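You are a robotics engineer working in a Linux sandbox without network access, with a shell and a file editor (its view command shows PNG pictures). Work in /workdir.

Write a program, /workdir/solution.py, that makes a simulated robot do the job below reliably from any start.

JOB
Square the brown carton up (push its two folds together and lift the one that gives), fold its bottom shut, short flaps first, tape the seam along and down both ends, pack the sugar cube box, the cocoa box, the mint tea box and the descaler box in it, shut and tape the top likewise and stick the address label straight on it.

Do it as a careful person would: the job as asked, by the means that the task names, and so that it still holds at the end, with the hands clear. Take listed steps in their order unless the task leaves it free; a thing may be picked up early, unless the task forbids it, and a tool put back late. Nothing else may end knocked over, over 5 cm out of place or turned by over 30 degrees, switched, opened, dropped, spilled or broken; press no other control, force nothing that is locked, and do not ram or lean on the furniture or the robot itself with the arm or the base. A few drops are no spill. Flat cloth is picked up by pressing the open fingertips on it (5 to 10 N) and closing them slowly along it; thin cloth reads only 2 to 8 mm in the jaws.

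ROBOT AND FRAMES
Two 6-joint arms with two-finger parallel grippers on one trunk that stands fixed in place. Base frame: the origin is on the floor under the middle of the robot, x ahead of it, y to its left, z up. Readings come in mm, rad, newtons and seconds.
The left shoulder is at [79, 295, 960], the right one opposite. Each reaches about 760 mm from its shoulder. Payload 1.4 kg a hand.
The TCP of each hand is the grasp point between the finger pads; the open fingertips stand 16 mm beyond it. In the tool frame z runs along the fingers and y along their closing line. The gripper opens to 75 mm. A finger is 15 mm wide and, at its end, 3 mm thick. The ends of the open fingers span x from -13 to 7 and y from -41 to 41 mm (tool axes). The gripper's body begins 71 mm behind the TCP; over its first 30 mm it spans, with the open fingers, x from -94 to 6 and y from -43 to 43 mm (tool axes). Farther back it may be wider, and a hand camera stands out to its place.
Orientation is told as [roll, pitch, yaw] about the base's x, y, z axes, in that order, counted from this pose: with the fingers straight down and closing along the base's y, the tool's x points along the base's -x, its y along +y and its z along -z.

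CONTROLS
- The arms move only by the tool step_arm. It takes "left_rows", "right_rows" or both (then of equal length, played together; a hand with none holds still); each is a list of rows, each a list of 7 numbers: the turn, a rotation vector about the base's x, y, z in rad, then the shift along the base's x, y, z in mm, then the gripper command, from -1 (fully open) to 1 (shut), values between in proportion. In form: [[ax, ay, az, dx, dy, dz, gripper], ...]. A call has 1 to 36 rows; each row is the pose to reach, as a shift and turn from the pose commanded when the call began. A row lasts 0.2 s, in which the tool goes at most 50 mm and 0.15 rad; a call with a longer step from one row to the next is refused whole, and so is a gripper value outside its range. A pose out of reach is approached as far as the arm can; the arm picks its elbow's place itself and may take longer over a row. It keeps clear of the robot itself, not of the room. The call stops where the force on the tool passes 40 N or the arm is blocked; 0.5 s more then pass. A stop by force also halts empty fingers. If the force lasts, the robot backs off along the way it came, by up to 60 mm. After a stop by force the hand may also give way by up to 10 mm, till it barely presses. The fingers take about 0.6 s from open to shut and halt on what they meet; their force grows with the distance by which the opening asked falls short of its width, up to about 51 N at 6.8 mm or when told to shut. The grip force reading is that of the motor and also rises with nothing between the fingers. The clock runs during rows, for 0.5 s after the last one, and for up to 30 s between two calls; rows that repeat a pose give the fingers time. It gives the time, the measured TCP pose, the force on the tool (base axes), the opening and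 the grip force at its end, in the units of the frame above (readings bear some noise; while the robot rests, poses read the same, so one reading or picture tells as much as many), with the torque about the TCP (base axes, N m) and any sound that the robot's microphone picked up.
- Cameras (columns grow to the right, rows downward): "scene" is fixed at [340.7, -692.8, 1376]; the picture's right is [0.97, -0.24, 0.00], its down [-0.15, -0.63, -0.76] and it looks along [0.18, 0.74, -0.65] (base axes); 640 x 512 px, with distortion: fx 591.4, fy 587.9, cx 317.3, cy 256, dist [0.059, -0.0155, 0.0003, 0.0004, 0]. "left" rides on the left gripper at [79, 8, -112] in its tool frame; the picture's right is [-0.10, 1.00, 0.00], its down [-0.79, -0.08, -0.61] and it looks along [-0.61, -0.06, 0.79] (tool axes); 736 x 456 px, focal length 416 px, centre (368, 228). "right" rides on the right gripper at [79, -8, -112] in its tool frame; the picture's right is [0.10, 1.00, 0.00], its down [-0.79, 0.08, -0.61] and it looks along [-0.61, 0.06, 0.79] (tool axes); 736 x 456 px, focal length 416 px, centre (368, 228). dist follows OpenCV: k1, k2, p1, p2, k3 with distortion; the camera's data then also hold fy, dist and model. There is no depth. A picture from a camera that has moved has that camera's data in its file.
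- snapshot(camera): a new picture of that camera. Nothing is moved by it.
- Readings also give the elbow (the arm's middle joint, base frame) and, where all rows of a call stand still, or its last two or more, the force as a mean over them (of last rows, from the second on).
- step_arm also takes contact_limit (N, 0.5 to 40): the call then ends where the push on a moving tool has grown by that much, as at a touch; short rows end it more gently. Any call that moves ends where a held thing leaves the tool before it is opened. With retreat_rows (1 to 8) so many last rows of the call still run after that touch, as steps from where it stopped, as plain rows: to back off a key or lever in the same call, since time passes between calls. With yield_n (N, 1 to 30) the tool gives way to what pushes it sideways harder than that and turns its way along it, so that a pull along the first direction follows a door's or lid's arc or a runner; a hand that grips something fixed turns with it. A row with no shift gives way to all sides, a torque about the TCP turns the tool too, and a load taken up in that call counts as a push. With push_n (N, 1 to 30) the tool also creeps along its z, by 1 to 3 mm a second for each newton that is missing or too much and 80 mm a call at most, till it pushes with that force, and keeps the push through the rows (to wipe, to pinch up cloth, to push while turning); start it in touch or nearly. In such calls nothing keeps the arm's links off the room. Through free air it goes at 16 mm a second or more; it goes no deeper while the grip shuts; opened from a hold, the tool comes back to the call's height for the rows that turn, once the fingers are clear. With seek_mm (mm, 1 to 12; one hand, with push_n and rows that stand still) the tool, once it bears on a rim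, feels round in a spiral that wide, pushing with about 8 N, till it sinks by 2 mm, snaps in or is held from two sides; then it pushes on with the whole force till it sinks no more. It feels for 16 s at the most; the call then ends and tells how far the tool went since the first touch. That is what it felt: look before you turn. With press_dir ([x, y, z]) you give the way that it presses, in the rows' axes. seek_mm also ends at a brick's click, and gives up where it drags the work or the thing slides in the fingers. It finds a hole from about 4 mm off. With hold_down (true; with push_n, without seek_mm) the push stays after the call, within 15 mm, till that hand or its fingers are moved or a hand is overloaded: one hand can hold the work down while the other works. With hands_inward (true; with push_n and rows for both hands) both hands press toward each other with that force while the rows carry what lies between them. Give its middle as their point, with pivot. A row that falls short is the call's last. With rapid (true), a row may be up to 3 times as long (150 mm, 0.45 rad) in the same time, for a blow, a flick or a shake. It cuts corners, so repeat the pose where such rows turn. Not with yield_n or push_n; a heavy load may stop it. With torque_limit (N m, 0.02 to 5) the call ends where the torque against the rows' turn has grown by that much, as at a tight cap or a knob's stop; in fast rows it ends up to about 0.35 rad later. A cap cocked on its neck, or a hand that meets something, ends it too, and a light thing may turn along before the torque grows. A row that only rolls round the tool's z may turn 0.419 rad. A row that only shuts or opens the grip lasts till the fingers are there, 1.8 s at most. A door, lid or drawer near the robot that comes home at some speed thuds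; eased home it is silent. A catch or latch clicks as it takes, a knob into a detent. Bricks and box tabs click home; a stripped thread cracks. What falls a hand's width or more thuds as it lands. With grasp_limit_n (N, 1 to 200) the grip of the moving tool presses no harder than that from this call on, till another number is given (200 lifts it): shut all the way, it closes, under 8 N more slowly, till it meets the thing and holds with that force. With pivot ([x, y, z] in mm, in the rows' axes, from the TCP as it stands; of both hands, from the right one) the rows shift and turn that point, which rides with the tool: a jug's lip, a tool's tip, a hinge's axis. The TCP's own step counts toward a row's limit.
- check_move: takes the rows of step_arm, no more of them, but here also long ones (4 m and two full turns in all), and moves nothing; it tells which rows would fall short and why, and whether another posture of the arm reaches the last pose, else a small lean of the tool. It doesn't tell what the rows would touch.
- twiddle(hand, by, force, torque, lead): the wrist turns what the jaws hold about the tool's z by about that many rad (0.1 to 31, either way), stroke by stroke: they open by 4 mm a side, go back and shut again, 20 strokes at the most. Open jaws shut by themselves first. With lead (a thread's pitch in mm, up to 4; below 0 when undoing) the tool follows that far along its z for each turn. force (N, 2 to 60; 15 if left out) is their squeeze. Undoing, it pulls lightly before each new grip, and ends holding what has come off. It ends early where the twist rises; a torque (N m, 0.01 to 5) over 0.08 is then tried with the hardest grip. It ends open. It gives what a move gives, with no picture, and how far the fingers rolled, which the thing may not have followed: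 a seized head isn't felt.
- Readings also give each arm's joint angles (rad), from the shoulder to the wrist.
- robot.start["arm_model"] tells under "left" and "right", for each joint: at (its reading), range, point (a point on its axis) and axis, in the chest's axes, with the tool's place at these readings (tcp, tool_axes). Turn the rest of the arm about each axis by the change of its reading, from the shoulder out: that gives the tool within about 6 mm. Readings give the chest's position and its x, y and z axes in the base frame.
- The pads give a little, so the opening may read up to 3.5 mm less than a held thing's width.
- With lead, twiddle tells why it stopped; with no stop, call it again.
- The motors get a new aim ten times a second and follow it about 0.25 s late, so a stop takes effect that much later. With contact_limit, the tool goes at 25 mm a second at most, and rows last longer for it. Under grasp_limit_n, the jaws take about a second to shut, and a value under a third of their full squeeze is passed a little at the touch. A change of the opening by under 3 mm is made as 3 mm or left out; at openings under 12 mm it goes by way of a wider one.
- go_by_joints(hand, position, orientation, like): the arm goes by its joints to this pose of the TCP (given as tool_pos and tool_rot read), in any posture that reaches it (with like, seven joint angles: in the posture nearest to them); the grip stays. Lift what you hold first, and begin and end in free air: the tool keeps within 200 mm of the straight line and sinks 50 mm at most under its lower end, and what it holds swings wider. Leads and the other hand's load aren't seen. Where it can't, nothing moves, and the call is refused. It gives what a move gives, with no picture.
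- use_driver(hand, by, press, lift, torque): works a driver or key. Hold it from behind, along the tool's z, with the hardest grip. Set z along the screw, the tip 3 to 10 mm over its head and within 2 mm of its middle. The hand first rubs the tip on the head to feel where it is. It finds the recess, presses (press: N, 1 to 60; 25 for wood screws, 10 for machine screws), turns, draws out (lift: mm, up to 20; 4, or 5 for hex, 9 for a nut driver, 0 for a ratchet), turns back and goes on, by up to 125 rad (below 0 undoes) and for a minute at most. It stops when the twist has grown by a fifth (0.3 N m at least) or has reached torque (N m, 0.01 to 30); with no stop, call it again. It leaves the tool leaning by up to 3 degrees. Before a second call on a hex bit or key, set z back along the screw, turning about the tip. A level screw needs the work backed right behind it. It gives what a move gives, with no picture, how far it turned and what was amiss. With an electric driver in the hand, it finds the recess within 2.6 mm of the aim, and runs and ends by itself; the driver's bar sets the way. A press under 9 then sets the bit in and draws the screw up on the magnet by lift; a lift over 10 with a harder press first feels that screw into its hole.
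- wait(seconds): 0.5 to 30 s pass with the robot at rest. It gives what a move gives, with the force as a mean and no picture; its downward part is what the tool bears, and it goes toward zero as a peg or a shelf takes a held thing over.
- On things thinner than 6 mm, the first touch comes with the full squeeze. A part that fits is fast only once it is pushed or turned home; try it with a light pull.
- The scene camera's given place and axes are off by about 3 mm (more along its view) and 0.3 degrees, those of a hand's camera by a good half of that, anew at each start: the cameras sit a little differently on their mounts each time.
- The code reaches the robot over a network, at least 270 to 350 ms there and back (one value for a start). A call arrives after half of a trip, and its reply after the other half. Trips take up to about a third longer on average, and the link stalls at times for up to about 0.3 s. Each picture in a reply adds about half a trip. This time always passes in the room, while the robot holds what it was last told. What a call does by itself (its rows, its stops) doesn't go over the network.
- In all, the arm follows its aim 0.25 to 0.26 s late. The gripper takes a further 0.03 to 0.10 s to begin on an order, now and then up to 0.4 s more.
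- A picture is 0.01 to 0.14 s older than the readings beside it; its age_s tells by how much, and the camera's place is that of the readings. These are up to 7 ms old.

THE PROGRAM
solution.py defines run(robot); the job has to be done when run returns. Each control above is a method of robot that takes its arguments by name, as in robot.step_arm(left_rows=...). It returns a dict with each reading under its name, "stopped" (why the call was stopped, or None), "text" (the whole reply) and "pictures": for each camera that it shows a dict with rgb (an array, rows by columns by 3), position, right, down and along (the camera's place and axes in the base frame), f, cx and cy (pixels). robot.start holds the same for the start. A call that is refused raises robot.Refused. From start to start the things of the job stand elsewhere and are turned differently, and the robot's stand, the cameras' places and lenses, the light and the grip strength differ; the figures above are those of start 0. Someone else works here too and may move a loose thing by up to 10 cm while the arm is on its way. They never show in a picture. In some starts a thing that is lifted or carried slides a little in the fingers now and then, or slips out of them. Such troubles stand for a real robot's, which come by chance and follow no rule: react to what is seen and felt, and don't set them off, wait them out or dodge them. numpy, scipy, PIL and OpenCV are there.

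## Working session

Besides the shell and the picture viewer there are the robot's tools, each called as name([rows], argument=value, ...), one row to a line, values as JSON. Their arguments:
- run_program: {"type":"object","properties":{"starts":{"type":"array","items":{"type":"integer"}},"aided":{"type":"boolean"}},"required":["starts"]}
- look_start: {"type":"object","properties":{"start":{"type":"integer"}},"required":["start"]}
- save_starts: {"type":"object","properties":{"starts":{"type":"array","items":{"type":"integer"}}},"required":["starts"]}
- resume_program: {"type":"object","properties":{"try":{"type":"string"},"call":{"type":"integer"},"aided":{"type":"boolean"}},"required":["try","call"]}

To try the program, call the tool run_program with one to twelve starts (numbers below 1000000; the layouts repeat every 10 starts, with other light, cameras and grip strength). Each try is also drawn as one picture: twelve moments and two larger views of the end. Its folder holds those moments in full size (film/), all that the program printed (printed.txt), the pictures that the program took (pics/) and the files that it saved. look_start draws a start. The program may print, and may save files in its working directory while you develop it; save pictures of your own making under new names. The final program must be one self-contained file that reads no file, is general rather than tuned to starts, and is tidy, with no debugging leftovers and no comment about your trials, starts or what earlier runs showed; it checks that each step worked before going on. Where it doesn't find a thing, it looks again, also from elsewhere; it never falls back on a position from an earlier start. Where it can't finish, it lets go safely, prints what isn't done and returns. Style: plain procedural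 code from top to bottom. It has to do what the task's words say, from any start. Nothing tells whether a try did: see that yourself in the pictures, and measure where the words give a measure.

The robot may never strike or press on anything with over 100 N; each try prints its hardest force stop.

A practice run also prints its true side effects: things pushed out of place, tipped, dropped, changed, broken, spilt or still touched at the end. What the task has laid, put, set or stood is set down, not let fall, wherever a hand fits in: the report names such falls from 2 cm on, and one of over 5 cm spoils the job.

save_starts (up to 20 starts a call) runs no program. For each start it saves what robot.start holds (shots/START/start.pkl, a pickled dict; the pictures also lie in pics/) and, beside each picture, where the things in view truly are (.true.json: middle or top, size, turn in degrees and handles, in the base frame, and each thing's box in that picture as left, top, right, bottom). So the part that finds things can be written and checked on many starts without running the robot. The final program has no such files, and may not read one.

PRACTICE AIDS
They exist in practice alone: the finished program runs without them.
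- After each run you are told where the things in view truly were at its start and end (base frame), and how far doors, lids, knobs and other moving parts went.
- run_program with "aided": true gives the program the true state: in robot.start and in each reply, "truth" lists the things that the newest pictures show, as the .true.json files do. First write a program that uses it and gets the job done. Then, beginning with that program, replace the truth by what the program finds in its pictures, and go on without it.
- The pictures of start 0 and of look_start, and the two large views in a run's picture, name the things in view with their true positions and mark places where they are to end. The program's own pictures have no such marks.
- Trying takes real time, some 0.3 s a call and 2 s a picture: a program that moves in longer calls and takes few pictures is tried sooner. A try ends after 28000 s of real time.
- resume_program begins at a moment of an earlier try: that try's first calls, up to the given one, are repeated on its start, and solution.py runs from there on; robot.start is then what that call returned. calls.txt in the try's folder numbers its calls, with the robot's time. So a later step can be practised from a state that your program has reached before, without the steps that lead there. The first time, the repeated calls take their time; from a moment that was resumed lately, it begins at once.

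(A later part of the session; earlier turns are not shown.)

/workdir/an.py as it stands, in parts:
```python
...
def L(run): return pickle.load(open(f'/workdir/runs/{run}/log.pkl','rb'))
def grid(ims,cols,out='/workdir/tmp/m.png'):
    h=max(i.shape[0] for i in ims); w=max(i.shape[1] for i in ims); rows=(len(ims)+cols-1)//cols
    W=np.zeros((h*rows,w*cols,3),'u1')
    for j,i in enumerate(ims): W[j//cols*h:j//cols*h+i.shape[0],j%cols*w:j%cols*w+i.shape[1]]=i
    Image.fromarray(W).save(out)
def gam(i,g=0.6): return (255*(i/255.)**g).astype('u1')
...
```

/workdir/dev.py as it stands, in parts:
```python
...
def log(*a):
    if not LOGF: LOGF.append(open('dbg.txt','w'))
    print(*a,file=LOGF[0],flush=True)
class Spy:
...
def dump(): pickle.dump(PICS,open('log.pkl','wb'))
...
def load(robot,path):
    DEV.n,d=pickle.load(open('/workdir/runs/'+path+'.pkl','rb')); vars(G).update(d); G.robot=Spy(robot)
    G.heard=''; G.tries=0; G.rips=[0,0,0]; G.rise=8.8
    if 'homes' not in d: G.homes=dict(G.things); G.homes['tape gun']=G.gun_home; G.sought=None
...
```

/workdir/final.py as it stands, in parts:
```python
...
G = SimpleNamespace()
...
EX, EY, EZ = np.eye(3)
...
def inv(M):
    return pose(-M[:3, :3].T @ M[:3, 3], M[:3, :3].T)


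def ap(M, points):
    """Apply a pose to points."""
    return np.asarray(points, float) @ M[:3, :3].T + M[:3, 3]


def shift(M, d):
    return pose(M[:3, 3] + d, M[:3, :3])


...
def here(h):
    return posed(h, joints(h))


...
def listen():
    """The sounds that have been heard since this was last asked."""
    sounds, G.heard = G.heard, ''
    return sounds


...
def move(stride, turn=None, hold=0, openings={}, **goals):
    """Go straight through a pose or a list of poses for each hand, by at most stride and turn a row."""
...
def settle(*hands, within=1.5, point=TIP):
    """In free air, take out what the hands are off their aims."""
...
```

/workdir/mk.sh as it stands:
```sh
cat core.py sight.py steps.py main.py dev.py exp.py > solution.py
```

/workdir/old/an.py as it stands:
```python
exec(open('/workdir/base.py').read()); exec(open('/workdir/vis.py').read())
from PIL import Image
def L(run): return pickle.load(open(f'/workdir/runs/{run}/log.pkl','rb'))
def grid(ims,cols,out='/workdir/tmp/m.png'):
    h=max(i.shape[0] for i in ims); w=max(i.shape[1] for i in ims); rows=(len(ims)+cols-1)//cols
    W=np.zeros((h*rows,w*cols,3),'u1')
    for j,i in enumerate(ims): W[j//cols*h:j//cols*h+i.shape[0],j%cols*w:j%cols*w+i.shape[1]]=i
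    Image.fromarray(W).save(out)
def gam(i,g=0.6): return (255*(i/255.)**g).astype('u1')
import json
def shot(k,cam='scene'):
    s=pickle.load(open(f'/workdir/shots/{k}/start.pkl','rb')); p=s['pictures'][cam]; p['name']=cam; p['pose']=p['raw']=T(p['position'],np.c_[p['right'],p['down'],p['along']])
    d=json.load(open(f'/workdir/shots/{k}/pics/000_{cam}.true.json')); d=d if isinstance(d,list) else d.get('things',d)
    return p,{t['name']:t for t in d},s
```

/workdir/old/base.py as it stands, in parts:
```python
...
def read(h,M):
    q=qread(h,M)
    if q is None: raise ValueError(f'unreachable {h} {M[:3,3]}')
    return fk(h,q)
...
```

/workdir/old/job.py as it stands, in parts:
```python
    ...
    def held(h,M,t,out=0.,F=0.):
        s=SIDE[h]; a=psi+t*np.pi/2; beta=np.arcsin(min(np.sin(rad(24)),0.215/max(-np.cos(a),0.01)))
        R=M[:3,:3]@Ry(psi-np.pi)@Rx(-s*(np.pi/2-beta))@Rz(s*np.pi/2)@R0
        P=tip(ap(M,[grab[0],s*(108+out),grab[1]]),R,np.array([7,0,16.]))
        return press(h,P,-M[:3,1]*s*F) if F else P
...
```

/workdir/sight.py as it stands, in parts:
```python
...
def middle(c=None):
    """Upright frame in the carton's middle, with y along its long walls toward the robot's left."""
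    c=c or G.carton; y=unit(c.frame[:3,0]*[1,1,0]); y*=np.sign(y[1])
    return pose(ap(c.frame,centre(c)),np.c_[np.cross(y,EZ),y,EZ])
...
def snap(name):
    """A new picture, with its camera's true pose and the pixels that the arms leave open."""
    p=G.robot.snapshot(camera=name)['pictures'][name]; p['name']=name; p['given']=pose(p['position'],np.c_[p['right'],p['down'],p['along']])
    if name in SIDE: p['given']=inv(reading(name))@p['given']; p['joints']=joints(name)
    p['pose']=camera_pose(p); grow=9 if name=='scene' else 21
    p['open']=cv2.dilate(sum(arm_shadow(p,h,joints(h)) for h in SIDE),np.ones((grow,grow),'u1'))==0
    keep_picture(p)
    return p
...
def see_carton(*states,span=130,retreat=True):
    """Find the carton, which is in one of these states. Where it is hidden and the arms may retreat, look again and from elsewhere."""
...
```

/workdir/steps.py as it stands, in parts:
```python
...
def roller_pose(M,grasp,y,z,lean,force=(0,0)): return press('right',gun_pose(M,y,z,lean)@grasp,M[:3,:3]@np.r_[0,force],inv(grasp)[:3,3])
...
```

resume_program(try="155_start106", call=431, aided=true)

```text
start 106: the program ran to its end; ended at 1235 s after 38 calls; force stops 0; side effects: none; picture: runs/156_start106/film.png
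truly, at the start (base frame, mm): brown carton middle [404.0, -16.0, 752.0], turned -71.0 degrees; sugar cube box middle [374.0, 192.0, 768.0], turned -26.0 degrees; brown carton inside top [362.0, -31.0, 828.0], turned -71.0 degrees; cocoa box middle [349.0, 291.0, 770.0], turned 20.0 degrees; mint tea box middle [482.0, 179.0, 770.0], turned -5.0 degrees; descaler box middle [480.0, 288.0, 765.0], turned -7.0 degrees; address label middle [618.0, 214.0, 825.0], turned -84.0 degrees; brown carton left bottom flap middle [314.0, -16.0, 758.0], turned to 0.0 degrees (shut 90.0, open 0.0); brown carton front bottom flap middle [320.0, -46.0, 752.0], turned to 0.0 degrees (shut 90.0, open 0.0); brown carton left wall middle [394.0, 12.0, 758.0], turned to 2.0 degrees (shut 90.0, open 0.0); brown carton back bottom flap middle [370.0, -187.0, 761.0], turned to 0.0 degrees (shut 90.0, open 0.0); brown carton right bottom flap middle [384.0, -214.0, 754.0], turned to -0.0 degrees (shut 90.0, open 0.0); brown carton back wall middle [454.0, -157.0, 761.0], turned to 178.0 degrees (shut 90.0, open 0.0); brown carton left top flap middle [474.0, 41.0, 758.0], turned to 0.0 degrees (shut 90.0, open 0.0); brown carton front top flap middle [488.0, 13.0, 752.0], turned to 0.0 degrees (shut 90.0, open 0.0); brown carton right wall middle [464.0, -186.0, 754.0], turned to 2.0 degrees (shut 90.0, open 0.0)
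truly, at the end (base frame, mm): brown carton middle [452.0, 27.0, 802.0], turned -38.0 degrees; sugar cube box middle [350.0, -34.0, 775.0], turned -37.0 degrees; brown carton inside top [405.0, -34.0, 758.0], turned -38.0 degrees; cocoa box middle [392.0, 17.0, 777.0], turned -37.0 degrees; mint tea box middle [467.0, -35.0, 777.0], turned -40.0 degrees; descaler box middle [419.0, -89.0, 772.0], turned -38.0 degrees; address label middle [618.0, 214.0, 825.0], turned -84.0 degrees; brown carton left top flap middle [294.0, 51.0, 862.0], turned to -70.5 degrees (shut 90.0, open 0.0); brown carton left wall middle [323.0, 30.0, 802.0], turned to 87.5 degrees (shut 90.0, open 0.0); brown carton front top flap middle [452.0, 27.0, 891.0], turned to -0.2 degrees (shut 90.0, open 0.0); brown carton back top flap middle [362.0, -98.0, 891.0], turned to 0.5 degrees (shut 90.0, open 0.0); brown carton left bottom flap middle [354.0, 8.0, 756.0], turned to 89.9 degrees (shut 90.0, open 0.0); brown carton back wall middle [362.0, -98.0, 802.0], turned to 92.5 degrees (shut 90.0, open 0.0); brown carton front bottom flap middle [428.0, -3.0, 752.0], turned to 90.2 degrees (shut 90.0, open 0.0); brown carton back bottom flap middle [386.0, -68.0, 752.0], turned to 90.0 degrees (shut 90.0, open 0.0); brown carton right bottom flap middle [460.0, -79.0, 756.0], turned to 89.9 degrees (shut 90.0, open 0.0)
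truly, parts that move: brown carton left bottom flap turns from 90 (shut) to 0 (open) degrees: 0 at the start, 0 to 164.6 on the way, 89.9 at the end; brown carton front bottom flap turns from 90 (shut) to 0 (open) degrees: 0 at the start, -2 to 90.6 on the way, 90.2 at the end; brown carton left wall turns from 90 (shut) to 0 (open) degrees: 2 at the start, 2 to 135 on the way, 87.5 at the end; brown carton back bottom flap turns from 90 (shut) to 0 (open) degrees: 0 at the start, 0 to 90.6 on the way, 90 at the end; brown carton right bottom flap turns from 90 (shut) to 0 (open) degrees: -0 at the start, -0 to 165 on the way, 89.9 at the end; brown carton back wall turns from 90 (shut) to 0 (open) degrees: 178 at the start, 45 to 178 on the way, 92.5 at the end; brown carton left top flap turns from 90 (shut) to 0 (open) degrees: 0 at the start, -119.8 to 0 on the way, -70.5 at the end; brown carton front top flap turns from 90 (shut) to 0 (open) degrees: 0 at the start, -0.2 to 1 on the way, -0.2 at the end
Could not pack the descaler box: the descaler box is not where it was.
```

```bash
cd /workdir; grep -v -e 'lack 0' -e "carton \['" -e "label" runs/156_start106/dbg.txt | tr -s ' ' | cut -c1-170 | head -48
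```

```text
CASE 155_start106/st_15 0.5685557720282953
== 16 pack the descaler box 1s 16:41:15
 best of rated 1.00 @2 splay_leans.<locals>.ratings
#432 t=1154 L [465.3 287.3 819.7] e=[0.6 0.7 0.8] F=[ 0. -0.4 2.7] w=74.9; 
 locate descaler box ['left'] [-33.5 29.5 0.2] seen 0.57 agree 0.00 fill 0.00 doubt 58.3
TROUBLE the descaler box is not where it was [('pack', 1304), ('take_box', 1265), ('spot', 594)]
#434 t=1156 L [462.3 287.4 818.5] e=[-3.2 0.1 -1.3] F=[-4. 0.5 0.5] w=74.9; 
#435 t=1157 L [446.7 288.9 859.8] e=[-1. -1. -1.3] F=[ 3.8 -0.3 -1.2] w=74.9; 
#436 t=1161 L [ 247.9 520.1 1007.1] e=[-0.6 0.5 -0.2] F=[ 1.1 0.3 -2.7] w=74.9; 
 SEE carton [415. -40. 804.] 142 sk 88 [ 90 90 90 90 1 -50 -1 -72] err [ 8.2 -4.7 1.6] -0.0 true sk 88 [ 90 90 90 90 1 -50 0 -72] tilt 0
 locate descaler box ['scene'] [-31.4 87.7 0. ] seen 1.00 agree 1.00 fill 1.00 doubt 0.9
 SEE descaler box [457. 371. 765.] -7 err [ 9.9 -4.2 0. ] -0.9
 locate descaler box ['scene'] [-0. -0. 0.] seen 1.00 agree 1.00 fill 1.00 doubt 0.9
 SEE descaler box [457. 371. 765.] -7 err [ 9.9 -4.2 0. ] -0.9
 best of rated -0.63 @2 spare_grasp.<locals>.ratings
 best of rated -0.65 @2 draw_box.<locals>.<lambda>
#439 t=1167 L [431.7 363. 897.4] e=[-1.8 -3.5 0.4] F=[-8.2 -1.1 -1.2] w=74.9; 
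 locate descaler box ['left'] [-1. 2.1 0. ] seen 0.53 agree 1.00 fill 1.00 doubt 0.4
 SEE descaler box [456. 373. 765.] -6 err [ 8.7 -2.2 0. ] -0.5
 draw [ 31.4 -87.7 0. ] [ 0. 0.4 -0.9]
#441 t=1171 L [453.5 377. 867.3] e=[-1.3 -0.9 -0.2] F=[3.2 0.3 2.6] w=20.1; 
#442 t=1173 L [454. 377.2 812.8] e=[-0.8 -0.7 1.3] F=[0.1 1.1 1.9] w=20.1; 
#443 t=1174 L [453.6 377.7 809.7] e=[-1.2 -0.2 -1.8] F=[-4. 0.5 1.2] w=20.1; 
#444 t=1176 L [453.8 377.7 810.7] e=[-1.1 -0.2 -0.7] F=[-4.4 -0.9 0.2] w=20.1; 
#445 t=1178 L [453.4 376.8 797.5] e=[ 9.5 2.6 12. ] F=[-4.1 0.8 6.5] w=20.1; 
#446 t=1183 L [489.3 284.8 797.5] e=[ 3.2 12. 12.1] F=[-4.7 2.4 4.5] w=20.1; 
#447 t=1187 L [484.6 289.8 863.2] e=[-1.7 -0.5 -4.4] F=[ 1.8 -1.2 -2.1] w=20.1; 
#448 t=1190 L [ 248.5 520. 1007.6] e=[0. 0.3 0.2] F=[1.4 2.4 1.3] w=20.1; 
 locate descaler box ['scene'] [ 0. 1.2 -0. ] seen 0.93 agree 1.00 fill 0.99 doubt 1.0
 SEE descaler box [488. 286. 765.] -7 err [ 9.3 -3.6 0. ] -1.1
 best of rated 1.00 @3 splay_leans.<locals>.ratings
#450 t=1196 L [464.2 290.9 821. ] e=[0.5 1.5 2. ] F=[-1.9 0.1 1.8] w=74.9; 
#451 t=1197 L [463. 288.3 817.5] e=[-0.8 -1.4 -1.5] F=[-1.6 0.8 0.5] w=74.9; 
#452 t=1198 L [463.6 289.2 817.6] e=[-0.2 -0.3 -1.4] F=[-2.8 0.4 0.6] w=74.9; 
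 locate descaler box ['left'] [-0.9 2.2 0. ] seen 1.00 agree 1.00 fill 0.95 doubt 0.3
 SEE descaler box [487. 289. 765.] -7 err [ 8.1 -1.5 0. ] -0.7
#454 t=1200 L [469.4 292.2 802. ] e=[-0.5 1.6 -0.7] F=[-6.2 -0.4 1.9] w=63.8; 
#455 t=1201 L [470.2 291.2 802. ] e=[ 0.3 0.5 -0.7] F=[-5.2 -0.2 0.2] w=63.8; 
#456 t=1203 L [480.8 288.3 776.6] e=[-0.2 -1. -0.3] F=[ 0. -0.4 -0.1] w=63.8; 
#457 t=1206 L [484.6 287.4 777.3] e=[ 3.7 -1.9 0.4] F=[-3.1 0.5 1.4] w=45.6; 
#458 t=1208 L [462. 289.9 817.3] e=[-2.5 -1.4 -6.4] F=[ 4.1 -1.1 -1.7] w=45.6; 
#459 t=1213 L [321.8 30.8 935.5] e=[-2.3 -0.5 -3.3] F=[-0.9 -0.7 0.9] w=45.6; 
 SEE carton [415. -40. 804.] 142 sk 88 [ 90 90 90 90 1 -50 -1 -72] err [ 7.9 -4.6 1.3] -0.2 true sk 88 [ 90 90 90 90 0 -50 0 -70] tilt 0
#461 t=1218 L [429.5 -86.2 847.9] e=[-3.1 -0.1 -3. ] F=[-2.1 0.9 0.8] w=45.6; 
#462 t=1220 L [432.8 -87.1 848.6] e=[ 0.2 -1.1 -2.2] F=[-1.3 1.4 -0.1] w=45.6; 
#463 t=1221 L [433.6 -86. 849.6] e=[ 1.1 0. -1.2] F=[-0.7 -0.9 -2.3] w=45.6; 
#464 t=1222 L [431.9 -85.1 850.2] e=[-0.7 1. -0.7] F=[ 2. -1.8 -0.2] w=45.6; 
#465 t=1225 L [430.2 -88.7 793.4] e=[-0.4 -0.3 5.6] F=[0.2 0.5 1.5] w=45.6; 
```

```bash
cd /workdir; grep -h "gun aside" runs/15[0-5]_start*/dbg.txt | awk '{print $3}' | sort -n | uniq -c | tr '\n' ';'; echo; grep -h -B2 "  touch" runs/15[345]_start*/dbg.txt | grep "^#" | sed 's/.*e=/e=/' | tr -s ' ' | cut -c1-80 | head -12; for d in runs/1[2-5]*_start*; do grep -H -B3 "TROUBLE.*left the tool" $d/dbg.txt 2>/dev/null | grep -e TROUBLE | sed 's/TROUBLE a move was cut short (stopped in//; s/the held thing.*one)//' | cut -c1-150; done; cat > t26.py <<'E'
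exec(open('an.py').read())
l=L('155_start90'); c=[e for e in l if e['stage']==9][:4]; print([(e['n'],e['p']['name']) for e in c])
grid([gam(c[1]['p']['rgb']),gam(c[3]['p']['rgb'])],2)
E
python3 t26.py
```

```text
      1 -51;      1 -12;      1 -8;      1 -7;      1 -6;      1 -4;      1 -3;      2 -1;      2 0;      4 1;     10 2;      8 3;      9 4;     15 5;      4 6;     13 7;      5 8;      3 9;      3 10;
e=[ 25.3 -22.6 21.2] F=[ 4.7 -3.9 -2.4] w=21.8; ['heard: rip']
e=[ 25.2 -26.7 25.5] F=[ 6.1 -3.8 -2.8] w=21.8; ['heard: rip']
e=[ 24.3 -24.7 22. ] F=[ 5.9 -3.2 -2.5] w=21.8; ['heard: rip']
e=[ 24.2 -27.1 28.7] F=[ 3.6 -3. -3. ] w=21.8; ['heard: rip']
e=[ 24.9 -24.8 23.5] F=[ 7.4 -3.2 -2.3] w=21.8; ['heard: rip']
e=[ 24. -28.3 28.8] F=[ 5.7 -4.5 -3.1] w=21.8; ['heard: rip']
e=[ 23.9 -22.9 21.2] F=[ 7.7 -3.3 -2.2] w=21.8; ['heard: rip']
e=[ 23.5 -24.2 22.7] F=[ 6.5 -4. -4. ] w=21.8; ['heard: rip']
e=[ 26.4 -24.1 22. ] F=[ 1.7 -3. -4.1] w=21.7; ['heard: rip']
e=[ 25. -27.8 23.8] F=[ 3.1 -3.5 -2.5] w=21.7; ['heard: rip']
e=[ 24.1 -20.6 21.5] F=[ 5.3 -3.2 -3.5] w=21.8; ['heard: rip']
e=[ 24.9 -20.3 22.7] F=[ 0.6 -3. -4. ] w=21.8; ['heard: rip']
runs/126_start51/dbg.txt: row 6 (right hand):  [('tape', 1166), ('run_gun', 1138), ('travel', 302)]
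runs/142_start61/dbg.txt: row 6 (right hand):  [('tape', 1202), ('run_gun', 1168), ('travel', 305)]
runs/142_start62/dbg.txt: row 5 (right hand):  [('tape', 1202), ('run_gun', 1168), ('travel', 305)]
runs/142_start67/dbg.txt: row 6 (right hand):  [('tape', 1202), ('run_gun', 1168), ('travel', 305)]
runs/154_start95/dbg.txt: row 1 (right hand):  [('tape', 1219), ('run_gun', 1185), ('travel', 305)]
runs/154_start96/dbg.txt: row 1 (left hand):  [('pack', 1272), ('travel', 305)]
runs/155_start100/dbg.txt: row 4 (left hand):  [('pack', 1282), ('travel', 305)]
runs/155_start101/dbg.txt: row 5 (left hand):  [('pack', 1281), ('take_box', 1265), ('move', 202)]
runs/155_start90/dbg.txt: row 2 (right hand):  [('tape', 1229), ('run_gun', 1199), ('settle', 214)]
[(191, 'right'), (201, 'left'), (203, 'scene'), (214, 'scene')]
```

View /workdir/tmp/m.png

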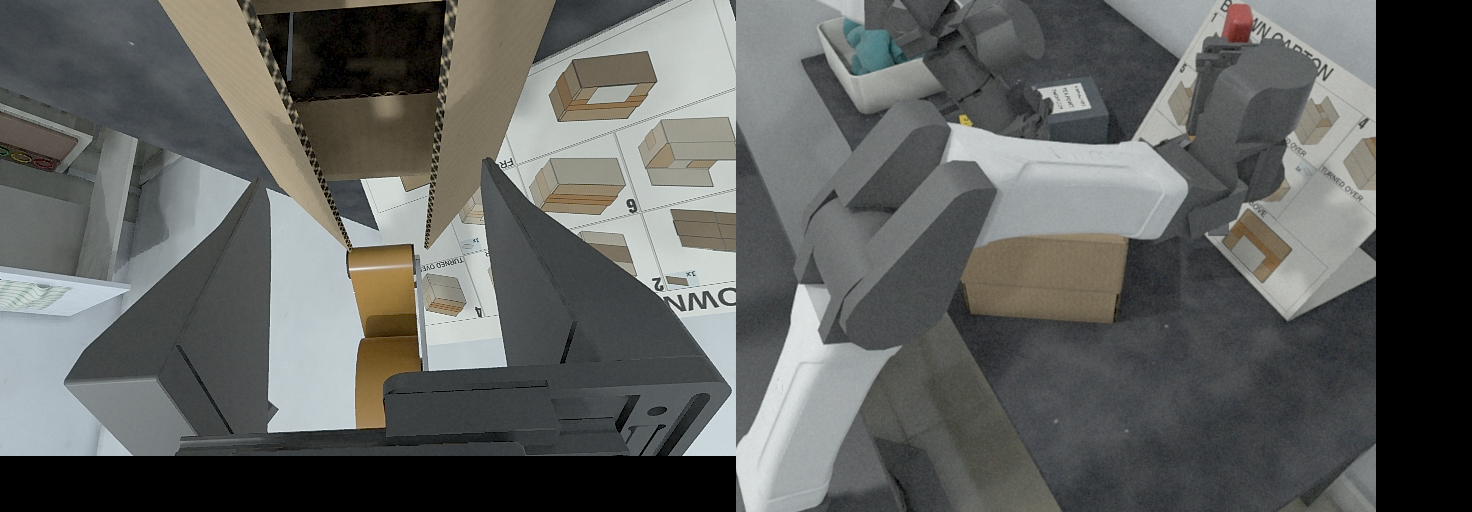

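```bash
cd /workdir; cat > solution.py <<'E'
def run(robot):
    print(robot.start['text'][-900:])
E
```

```text
(no output)
```

resume_program(try="155_start90", call=222)

```text
start 90: the program ran to its end; ended at 615 s after 0 calls; force stops 0; side effects: parcel back bottom is still touched; parcel front bottom is still touched; picture: runs/157_start90/film.png
truly, at the start (base frame, mm): sugar cube box middle [401.0, 209.0, 768.0], turned -18.0 degrees; brown carton inside top [461.0, -46.0, 828.0], turned -106.0 degrees; cocoa box middle [410.0, 299.0, 770.0], turned -9.0 degrees; mint tea box middle [548.0, 166.0, 770.0], turned -7.0 degrees; descaler box middle [545.0, 283.0, 765.0], turned -19.0 degrees; address label middle [659.0, 215.0, 825.0], turned -108.0 degrees; brown carton back bottom flap middle [376.0, -177.0, 761.0], turned to 0.0 degrees (shut 90.0, open 0.0); brown carton front bottom flap middle [418.0, -33.0, 752.0], turned to 0.0 degrees (shut 90.0, open 0.0); brown carton left bottom flap middle [431.0, -6.0, 758.0], turned to 0.0 degrees (shut 90.0, open 0.0); brown carton right bottom flap middle [372.0, -207.0, 754.0], turned to -0.0 degrees (shut 90.0, open 0.0); brown carton back wall middle [462.0, -202.0, 761.0], turned to 178.0 degrees (shut 90.0, open 0.0); brown carton left wall middle [512.0, -29.0, 758.0], turned to 2.0 degrees (shut 90.0, open 0.0); brown carton right wall middle [453.0, -231.0, 754.0], turned to 2.0 degrees (shut 90.0, open 0.0); label feeder middle [684.0, 207.0, 787.0], turned -108.0 degrees; brown carton back top flap middle [547.0, -227.0, 761.0], turned to 0.0 degrees (shut 90.0, open 0.0); brown carton left top flap middle [594.0, -53.0, 758.0], turned to 0.0 degrees (shut 90.0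, open 0.0)
truly, at the end (base frame, mm): brown carton middle [434.0, -141.0, 876.0], turned -35.0 degrees; sugar cube box middle [401.0, 209.0, 768.0], turned -18.0 degrees; brown carton inside top [478.0, -78.0, 921.0], turned -35.0 degrees; cocoa box middle [410.0, 299.0, 770.0], turned -9.0 degrees; mint tea box middle [548.0, 166.0, 770.0], turned -7.0 degrees; descaler box middle [545.0, 283.0, 765.0], turned -19.0 degrees; address label middle [659.0, 215.0, 825.0], turned -108.0 degrees; brown carton left bottom flap middle [423.0, -41.0, 917.0], turned to 99.8 degrees (shut 90.0, open 0.0); brown carton front bottom flap middle [456.0, -110.0, 931.0], turned to 83.5 degrees (shut 90.0, open 0.0); brown carton back bottom flap middle [506.0, -50.0, 931.0], turned to 83.8 degrees (shut 90.0, open 0.0); brown carton left wall middle [394.0, -18.0, 876.0], turned to 87.5 degrees (shut 90.0, open 0.0); brown carton back wall middle [528.0, -19.0, 876.0], turned to 92.6 degrees (shut 90.0, open 0.0); brown carton left top flap middle [394.0, -18.0, 792.0], turned to 0.0 degrees (shut 90.0, open 0.0); brown carton right wall middle [568.0, -142.0, 876.0], turned to 87.5 degrees (shut 90.0, open 0.0); brown carton front top flap middle [434.0, -140.0, 788.0], turned to 1.2 degrees (shut 90.0, open 0.0); brown carton back top flap middle [527.0, -19.0, 788.0], turned to 0.4 degrees (shut 90.0, open 0.0)
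truly, parts that move: brown carton back bottom flap turns from 90 (shut) to 0 (open) degrees: 0 at the start, -1.5 to 90.6 on the way, 83.8 at the end; brown carton front bottom flap turns from 90 (shut) to 0 (open) degrees: 0 at the start, -2.4 to 90.4 on the way, 83.5 at the end; brown carton left bottom flap turns from 90 (shut) to 0 (open) degrees: 0 at the start, 0 to 164 on the way, 99.8 at the end; brown carton right bottom flap turns from 90 (shut) to 0 (open) degrees: -0 at the start, -0 to 165.4 on the way, 100.7 at the end; brown carton back wall turns from 90 (shut) to 0 (open) degrees: 178 at the start, 45 to 178 on the way, 92.6 at the end; brown carton left wall turns from 90 (shut) to 0 (open) degrees: 2 at the start, 2 to 135 on the way, 87.5 at the end; brown carton right wall turns from 90 (shut) to 0 (open) degrees: 2 at the start, 2 to 135 on the way, 87.5 at the end; brown carton back top flap turns from 90 (shut) to 0 (open) degrees: 0 at the start, 0 to 1 on the way, 0.4 at the end
clock: 614.4
left_tool_pos: [444.7, -48.8, 951.6]
left_tool_rot: [-0.002, -0.555, -0.56]
left_wrist_force: [-0.8, 1.6, 2.0]
left_wrist_torque: [-0.07, -0.12, 0.01]
left_gripper_width: 33.9
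left_grasp_force: 1.5
left_joint angles: [0.756, 0.646, 0.0, 1.131, 0.817, 1.672, 0.166]
left_elbow: [190.1, 177.0, 1170.9]
right_tool_pos: [619.7, -160.1, 1082.1]
right_tool_rot: [-2.281, -1.519, -3.025]
right_wrist_force: [-0.6, 0.5, -0.4]
right_wrist_torque: [-0.04, -0.01, 0.0]
right_gripper_width: 0.0
right_grasp_force: 39.5
right_joint angles: [0.003, 0.513, 0.0, 1.597, -0.599, 0.597, 0.01]
right_elbow: [209.1, -298.9, 1189.8]
chest position: [-0.1, 0.0, 959.7]
chest axes: [[1.0, 0.0, 0.0001], [0.0, 1.0, 0.0], [-0.0001, 0.0, 1.0]]
```

```bash
cd /workdir; cat > exp.py <<'E'
def run(robot):
    DEV.keep=1
    e=[e for e in pickle.load(open('/workdir/runs/155_start90/log.pkl','rb')) if e['n']==214][0]
    vars(G).update(pickle.loads(e['G'])); G.robot=Spy(robot); DEV.n=214; G.drawings=np.zeros((512,640),bool)
    try:
        see_carton(G.outcomes[0],retreat=False); M=middle(); grasp=shift(G.held['right'].grasp,-EZ*10); listen()
        def roller(*at): return roller_pose(M,grasp,*at)
        def look(tag):
            for cam in('right','left','scene'):
                snap(cam); t=[v for k,v in DEV.truth.items() if 'gun' in k]
                if t: log('  GUN',tag,cam,{k:v for k,v in t[0].items() if k not in('name','box')})
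            log('  ',tag,ap(inv(M)@here('right'),inv(grasp)[:3,3]),listen(),G.last['right_grasp_force'],G.last['right_wrist_torque'])
        look('before'); move(10,right=roller(-128,6,0)); settle('right',point=inv(grasp)[:3,3]); look('near')
        move(4,0.04,1,right=[roller(-119,6,0)]+[roller(-119,6,0,(5,0))]*2); look('touch')
        move(10,right=roller(-128,6,0)); look('back'); settle('right',point=inv(grasp)[:3,3]); look('settled')
    except Exception: log(traceback.format_exc(limit=-2))
    dump()
E
sh mk.sh
```

```text
(no output)
```

resume_program(try="155_start90", call=214, aided=true)

```text
start 90: the program ran to its end; ended at 620 s after 22 calls; force stops 0; side effects: parcel back bottom is still touched; parcel front bottom is still touched; parcel gun is still touched; picture: runs/158_start90/film.png
truly, at the start (base frame, mm): sugar cube box middle [401.0, 209.0, 768.0], turned -18.0 degrees; brown carton inside top [461.0, -46.0, 828.0], turned -106.0 degrees; cocoa box middle [410.0, 299.0, 770.0], turned -9.0 degrees; mint tea box middle [548.0, 166.0, 770.0], turned -7.0 degrees; descaler box middle [545.0, 283.0, 765.0], turned -19.0 degrees; address label middle [659.0, 215.0, 825.0], turned -108.0 degrees; brown carton back bottom flap middle [376.0, -177.0, 761.0], turned to 0.0 degrees (shut 90.0, open 0.0); brown carton front bottom flap middle [418.0, -33.0, 752.0], turned to 0.0 degrees (shut 90.0, open 0.0); brown carton left bottom flap middle [431.0, -6.0, 758.0], turned to 0.0 degrees (shut 90.0, open 0.0); brown carton right bottom flap middle [372.0, -207.0, 754.0], turned to -0.0 degrees (shut 90.0, open 0.0); brown carton back wall middle [462.0, -202.0, 761.0], turned to 178.0 degrees (shut 90.0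, open 0.0); brown carton left wall middle [512.0, -29.0, 758.0], turned to 2.0 degrees (shut 90.0, open 0.0); brown carton right wall middle [453.0, -231.0, 754.0], turned to 2.0 degrees (shut 90.0, open 0.0); label feeder middle [684.0, 207.0, 787.0], turned -108.0 degrees; brown carton back top flap middle [547.0, -227.0, 761.0], turned to 0.0 degrees (shut 90.0, open 0.0); brown carton left top flap middle [594.0, -53.0, 758.0], turned to 0.0 degrees (shut 90.0, open 0.0)
truly, at the end (base frame, mm): brown carton middle [428.0, -136.0, 876.0], turned -35.0 degrees; brown carton inside top [472.0, -73.0, 921.0], turned -35.0 degrees; descaler box middle [545.0, 283.0, 765.0], turned -19.0 degrees; address label middle [659.0, 215.0, 825.0], turned -108.0 degrees; brown carton left bottom flap middle [418.0, -36.0, 917.0], turned to 99.8 degrees (shut 90.0, open 0.0); brown carton front bottom flap middle [450.0, -105.0, 927.0], turned to 90.4 degrees (shut 90.0, open 0.0); brown carton back bottom flap middle [500.0, -46.0, 927.0], turned to 90.6 degrees (shut 90.0, open 0.0); red tape gun middle [625.0, -176.0, 1017.0], turned 70.0 degrees; brown carton left wall middle [388.0, -13.0, 876.0], turned to 87.5 degrees (shut 90.0, open 0.0); brown carton back wall middle [522.0, -14.0, 876.0], turned to 92.5 degrees (shut 90.0, open 0.0); brown carton right bottom flap middle [533.0, -114.0, 916.0], turned to 100.7 degrees (shut 90.0, open 0.0); brown carton left top flap middle [388.0, -13.0, 791.0], turned to 0.0 degrees (shut 90.0, open 0.0); brown carton right wall middle [562.0, -137.0, 876.0], turned to 87.5 degrees (shut 90.0, open 0.0); brown carton front top flap middle [429.0, -135.0, 788.0], turned to 1.2 degrees (shut 90.0, open 0.0); brown carton right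 top flap middle [562.0, -137.0, 792.0], turned to -0.0 degrees (shut 90.0, open 0.0); carton leaflet middle [830.0, -112.0, 883.0], turned -92.0 degrees
truly, parts that move: brown carton back bottom flap turns from 90 (shut) to 0 (open) degrees: 0 at the start, -1.5 to 90.6 on the way, 90.6 at the end; brown carton front bottom flap turns from 90 (shut) to 0 (open) degrees: 0 at the start, -2.4 to 90.4 on the way, 90.4 at the end; brown carton left bottom flap turns from 90 (shut) to 0 (open) degrees: 0 at the start, 0 to 164 on the way, 99.8 at the end; brown carton right bottom flap turns from 90 (shut) to 0 (open) degrees: -0 at the start, -0 to 165.4 on the way, 100.7 at the end; brown carton back wall turns from 90 (shut) to 0 (open) degrees: 178 at the start, 45 to 178 on the way, 92.5 at the end; brown carton left wall turns from 90 (shut) to 0 (open) degrees: 2 at the start, 2 to 135 on the way, 87.5 at the end; brown carton right wall turns from 90 (shut) to 0 (open) degrees: 2 at the start, 2 to 135 on the way, 87.5 at the end; brown carton back top flap turns from 90 (shut) to 0 (open) degrees: 0 at the start, 0 to 1 on the way, 0.3 at the end
```

```bash
cd /workdir; cp exp_std.py exp.py; sh mk.sh; cat exp_std.py; grep -v fold_lean runs/158_start90/dbg.txt | tail -40 | cut -c1-260
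```

```text
import glob
CASES={'110_start4*/st_1':2}; LAST=99; RETRY=1
def run(robot):
    DEV.keep=1; first=0; last=LAST
    try:
        if robot.start['clock']>5:
            found={p[14:-4]:v for k,v in CASES.items() for p in glob.glob('/workdir/runs/'+k+'.pkl')}
            def unlike(k):
                r=pickle.load(open('/workdir/runs/'+k+'.pkl','rb'))[1]['last']
                return abs(r['clock']-robot.start['clock'])/3+sum(norm(np.subtract(r[h+'_tool_pos'],robot.start[h+'_tool_pos'])) for h in SIDE)
            case=min(found,key=unlike); load(robot,case); log('CASE',case,unlike(case)); first=int(case.split('_')[-1])+1; last=found[case]; hook(case)
        else: begin(Spy(robot))
        for i,(name,step,*args) in list(enumerate(JOB))[first:last+1]:
            DEV.stage=i; log('==',i,name,'%.0fs'%time.process_time(),time.strftime('%H:%M:%S'))
            if not RETRY: step(*args)
            elif not attempt(name,step,args): attempt('free the hands',free_hands,()); break
            save(str(i))
        log('== END',time.strftime('%H:%M:%S'))
    except Exception: log(traceback.format_exc(limit=-4))
    dump()
def hook(case): pass
  carton ['scene'] [ 0.1 -0. ] [-0.2 -0. ] seen 0.23 agree 0.94 doubt 0.6 cover 8537
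  GUN before right {'centre': [644.0, -188.0, 1028.0], 'size': [307.0, 125.0, 58.0], 'yaw': 60.0, 'tilt': 92, 'foot_top_z': [873.0, 1182.0], 'handles': [[628.0, -181.0, 1121.0]]}
  GUN before left {'centre': [644.0, -188.0, 1027.0], 'size': [307.0, 125.0, 58.0], 'yaw': 60.0, 'tilt': 92, 'foot_top_z': [873.0, 1182.0], 'handles': [[628.0, -181.0, 1121.0]]}
  GUN before scene {'centre': [644.0, -188.0, 1027.0], 'size': [307.0, 125.0, 58.0], 'yaw': 60.0, 'tilt': 92, 'foot_top_z': [873.0, 1182.0], 'handles': [[628.0, -181.0, 1121.0]]}
   before [   2.7 -150.6   16.7]  50.6 [0.1, 0.17, 0.05]
#219 t=604 R [ 621.6 -157.7 1068.9] e=[ 3.2  2.3 -4.1] F=[ 7.6 -0.6 -3.6] w=21.8; 
#220 t=605 R [ 618.9 -159.7 1072.4] e=[ 0.6  0.2 -0.6] F=[ 5.5  0.9 -3.4] w=21.8; 
  GUN near right {'centre': [625.0, -177.0, 1016.0], 'size': [307.0, 125.0, 58.0], 'yaw': 71.0, 'tilt': 92, 'foot_top_z': [861.0, 1171.0], 'handles': [[609.0, -170.0, 1110.0]]}
  GUN near left {'centre': [625.0, -177.0, 1016.0], 'size': [307.0, 125.0, 58.0], 'yaw': 71.0, 'tilt': 92, 'foot_top_z': [861.0, 1171.0], 'handles': [[609.0, -170.0, 1110.0]]}
  GUN near scene {'centre': [625.0, -177.0, 1016.0], 'size': [307.0, 125.0, 58.0], 'yaw': 71.0, 'tilt': 92, 'foot_top_z': [861.0, 1171.0], 'handles': [[609.0, -170.0, 1110.0]]}
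   near [   0.6 -128.5    5.3]  50.6 [0.06, 0.15, 0.1]
#224 t=610 R [ 608.  -153.1 1071.5] e=[ 23.1 -22.   22.5] F=[ 4.2 -3.4 -3.2] w=21.8; 
  GUN touch right {'centre': [616.0, -175.0, 1016.0], 'size': [307.0, 125.0, 58.0], 'yaw': 70.0, 'tilt': 92, 'foot_top_z': [862.0, 1171.0], 'handles': [[601.0, -167.0, 1110.0]]}
  GUN touch left {'centre': [616.0, -175.0, 1016.0], 'size': [307.0, 125.0, 58.0], 'yaw': 70.0, 'tilt': 92, 'foot_top_z': [861.0, 1171.0], 'handles': [[601.0, -167.0, 1110.0]]}
  GUN touch scene {'centre': [616.0, -175.0, 1016.0], 'size': [307.0, 125.0, 58.0], 'yaw': 70.0, 'tilt': 92, 'foot_top_z': [861.0, 1171.0], 'handles': [[601.0, -167.0, 1110.0]]}
   touch [  -2.2 -113.1    5.2]  51.5 [-0.53, -0.77, -0.03]
#228 t=614 R [ 616.7 -159.1 1078.6] e=[-1.5  0.7  5.7] F=[-5.5  0.5 -4.5] w=21.8; 
  GUN back right {'centre': [623.0, -175.0, 1023.0], 'size': [307.0, 125.0, 58.0], 'yaw': 38.0, 'tilt': 92, 'foot_top_z': [868.0, 1178.0], 'handles': [[606.0, -167.0, 1116.0]]}
  GUN back left {'centre': [623.0, -175.0, 1023.0], 'size': [307.0, 125.0, 58.0], 'yaw': 38.0, 'tilt': 92, 'foot_top_z': [868.0, 1178.0], 'handles': [[606.0, -167.0, 1116.0]]}
  GUN back scene {'centre': [623.0, -175.0, 1023.0], 'size': [307.0, 125.0, 58.0], 'yaw': 38.0, 'tilt': 92, 'foot_top_z': [868.0, 1178.0], 'handles': [[606.0, -167.0, 1116.0]]}
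   back [   0.9 -128.9   11.1]  51.1 [0.05, 0.05, 0.03]
#232 t=617 R [ 618.8 -161.2 1074. ] e=[ 0.5 -1.3  1.1] F=[-5.4  0.7 -4.5] w=21.8; 
#233 t=618 R [ 618.7 -160.  1073. ] e=[ 0.4 -0.  -0. ] F=[-1.8  0.2 -4. ] w=21.8; 
  GUN settled right {'centre': [625.0, -176.0, 1017.0], 'size': [307.0, 125.0, 58.0], 'yaw': 70.0, 'tilt': 92, 'foot_top_z': [863.0, 1172.0], 'handles': [[609.0, -169.0, 1111.0]]}
  GUN settled left {'centre': [625.0, -176.0, 1017.0], 'size': [307.0, 125.0, 58.0], 'yaw': 70.0, 'tilt': 92, 'foot_top_z': [863.0, 1172.0], 'handles': [[609.0, -169.0, 1111.0]]}
  GUN settled scene {'centre': [625.0, -176.0, 1017.0], 'size': [307.0, 125.0, 58.0], 'yaw': 70.0, 'tilt': 92, 'foot_top_z': [863.0, 1172.0], 'handles': [[609.0, -170.0, 1111.0]]}
   settled [  -0.1 -127.4    6.2]  50.7 [0.11, 0.09, 0.01]
```

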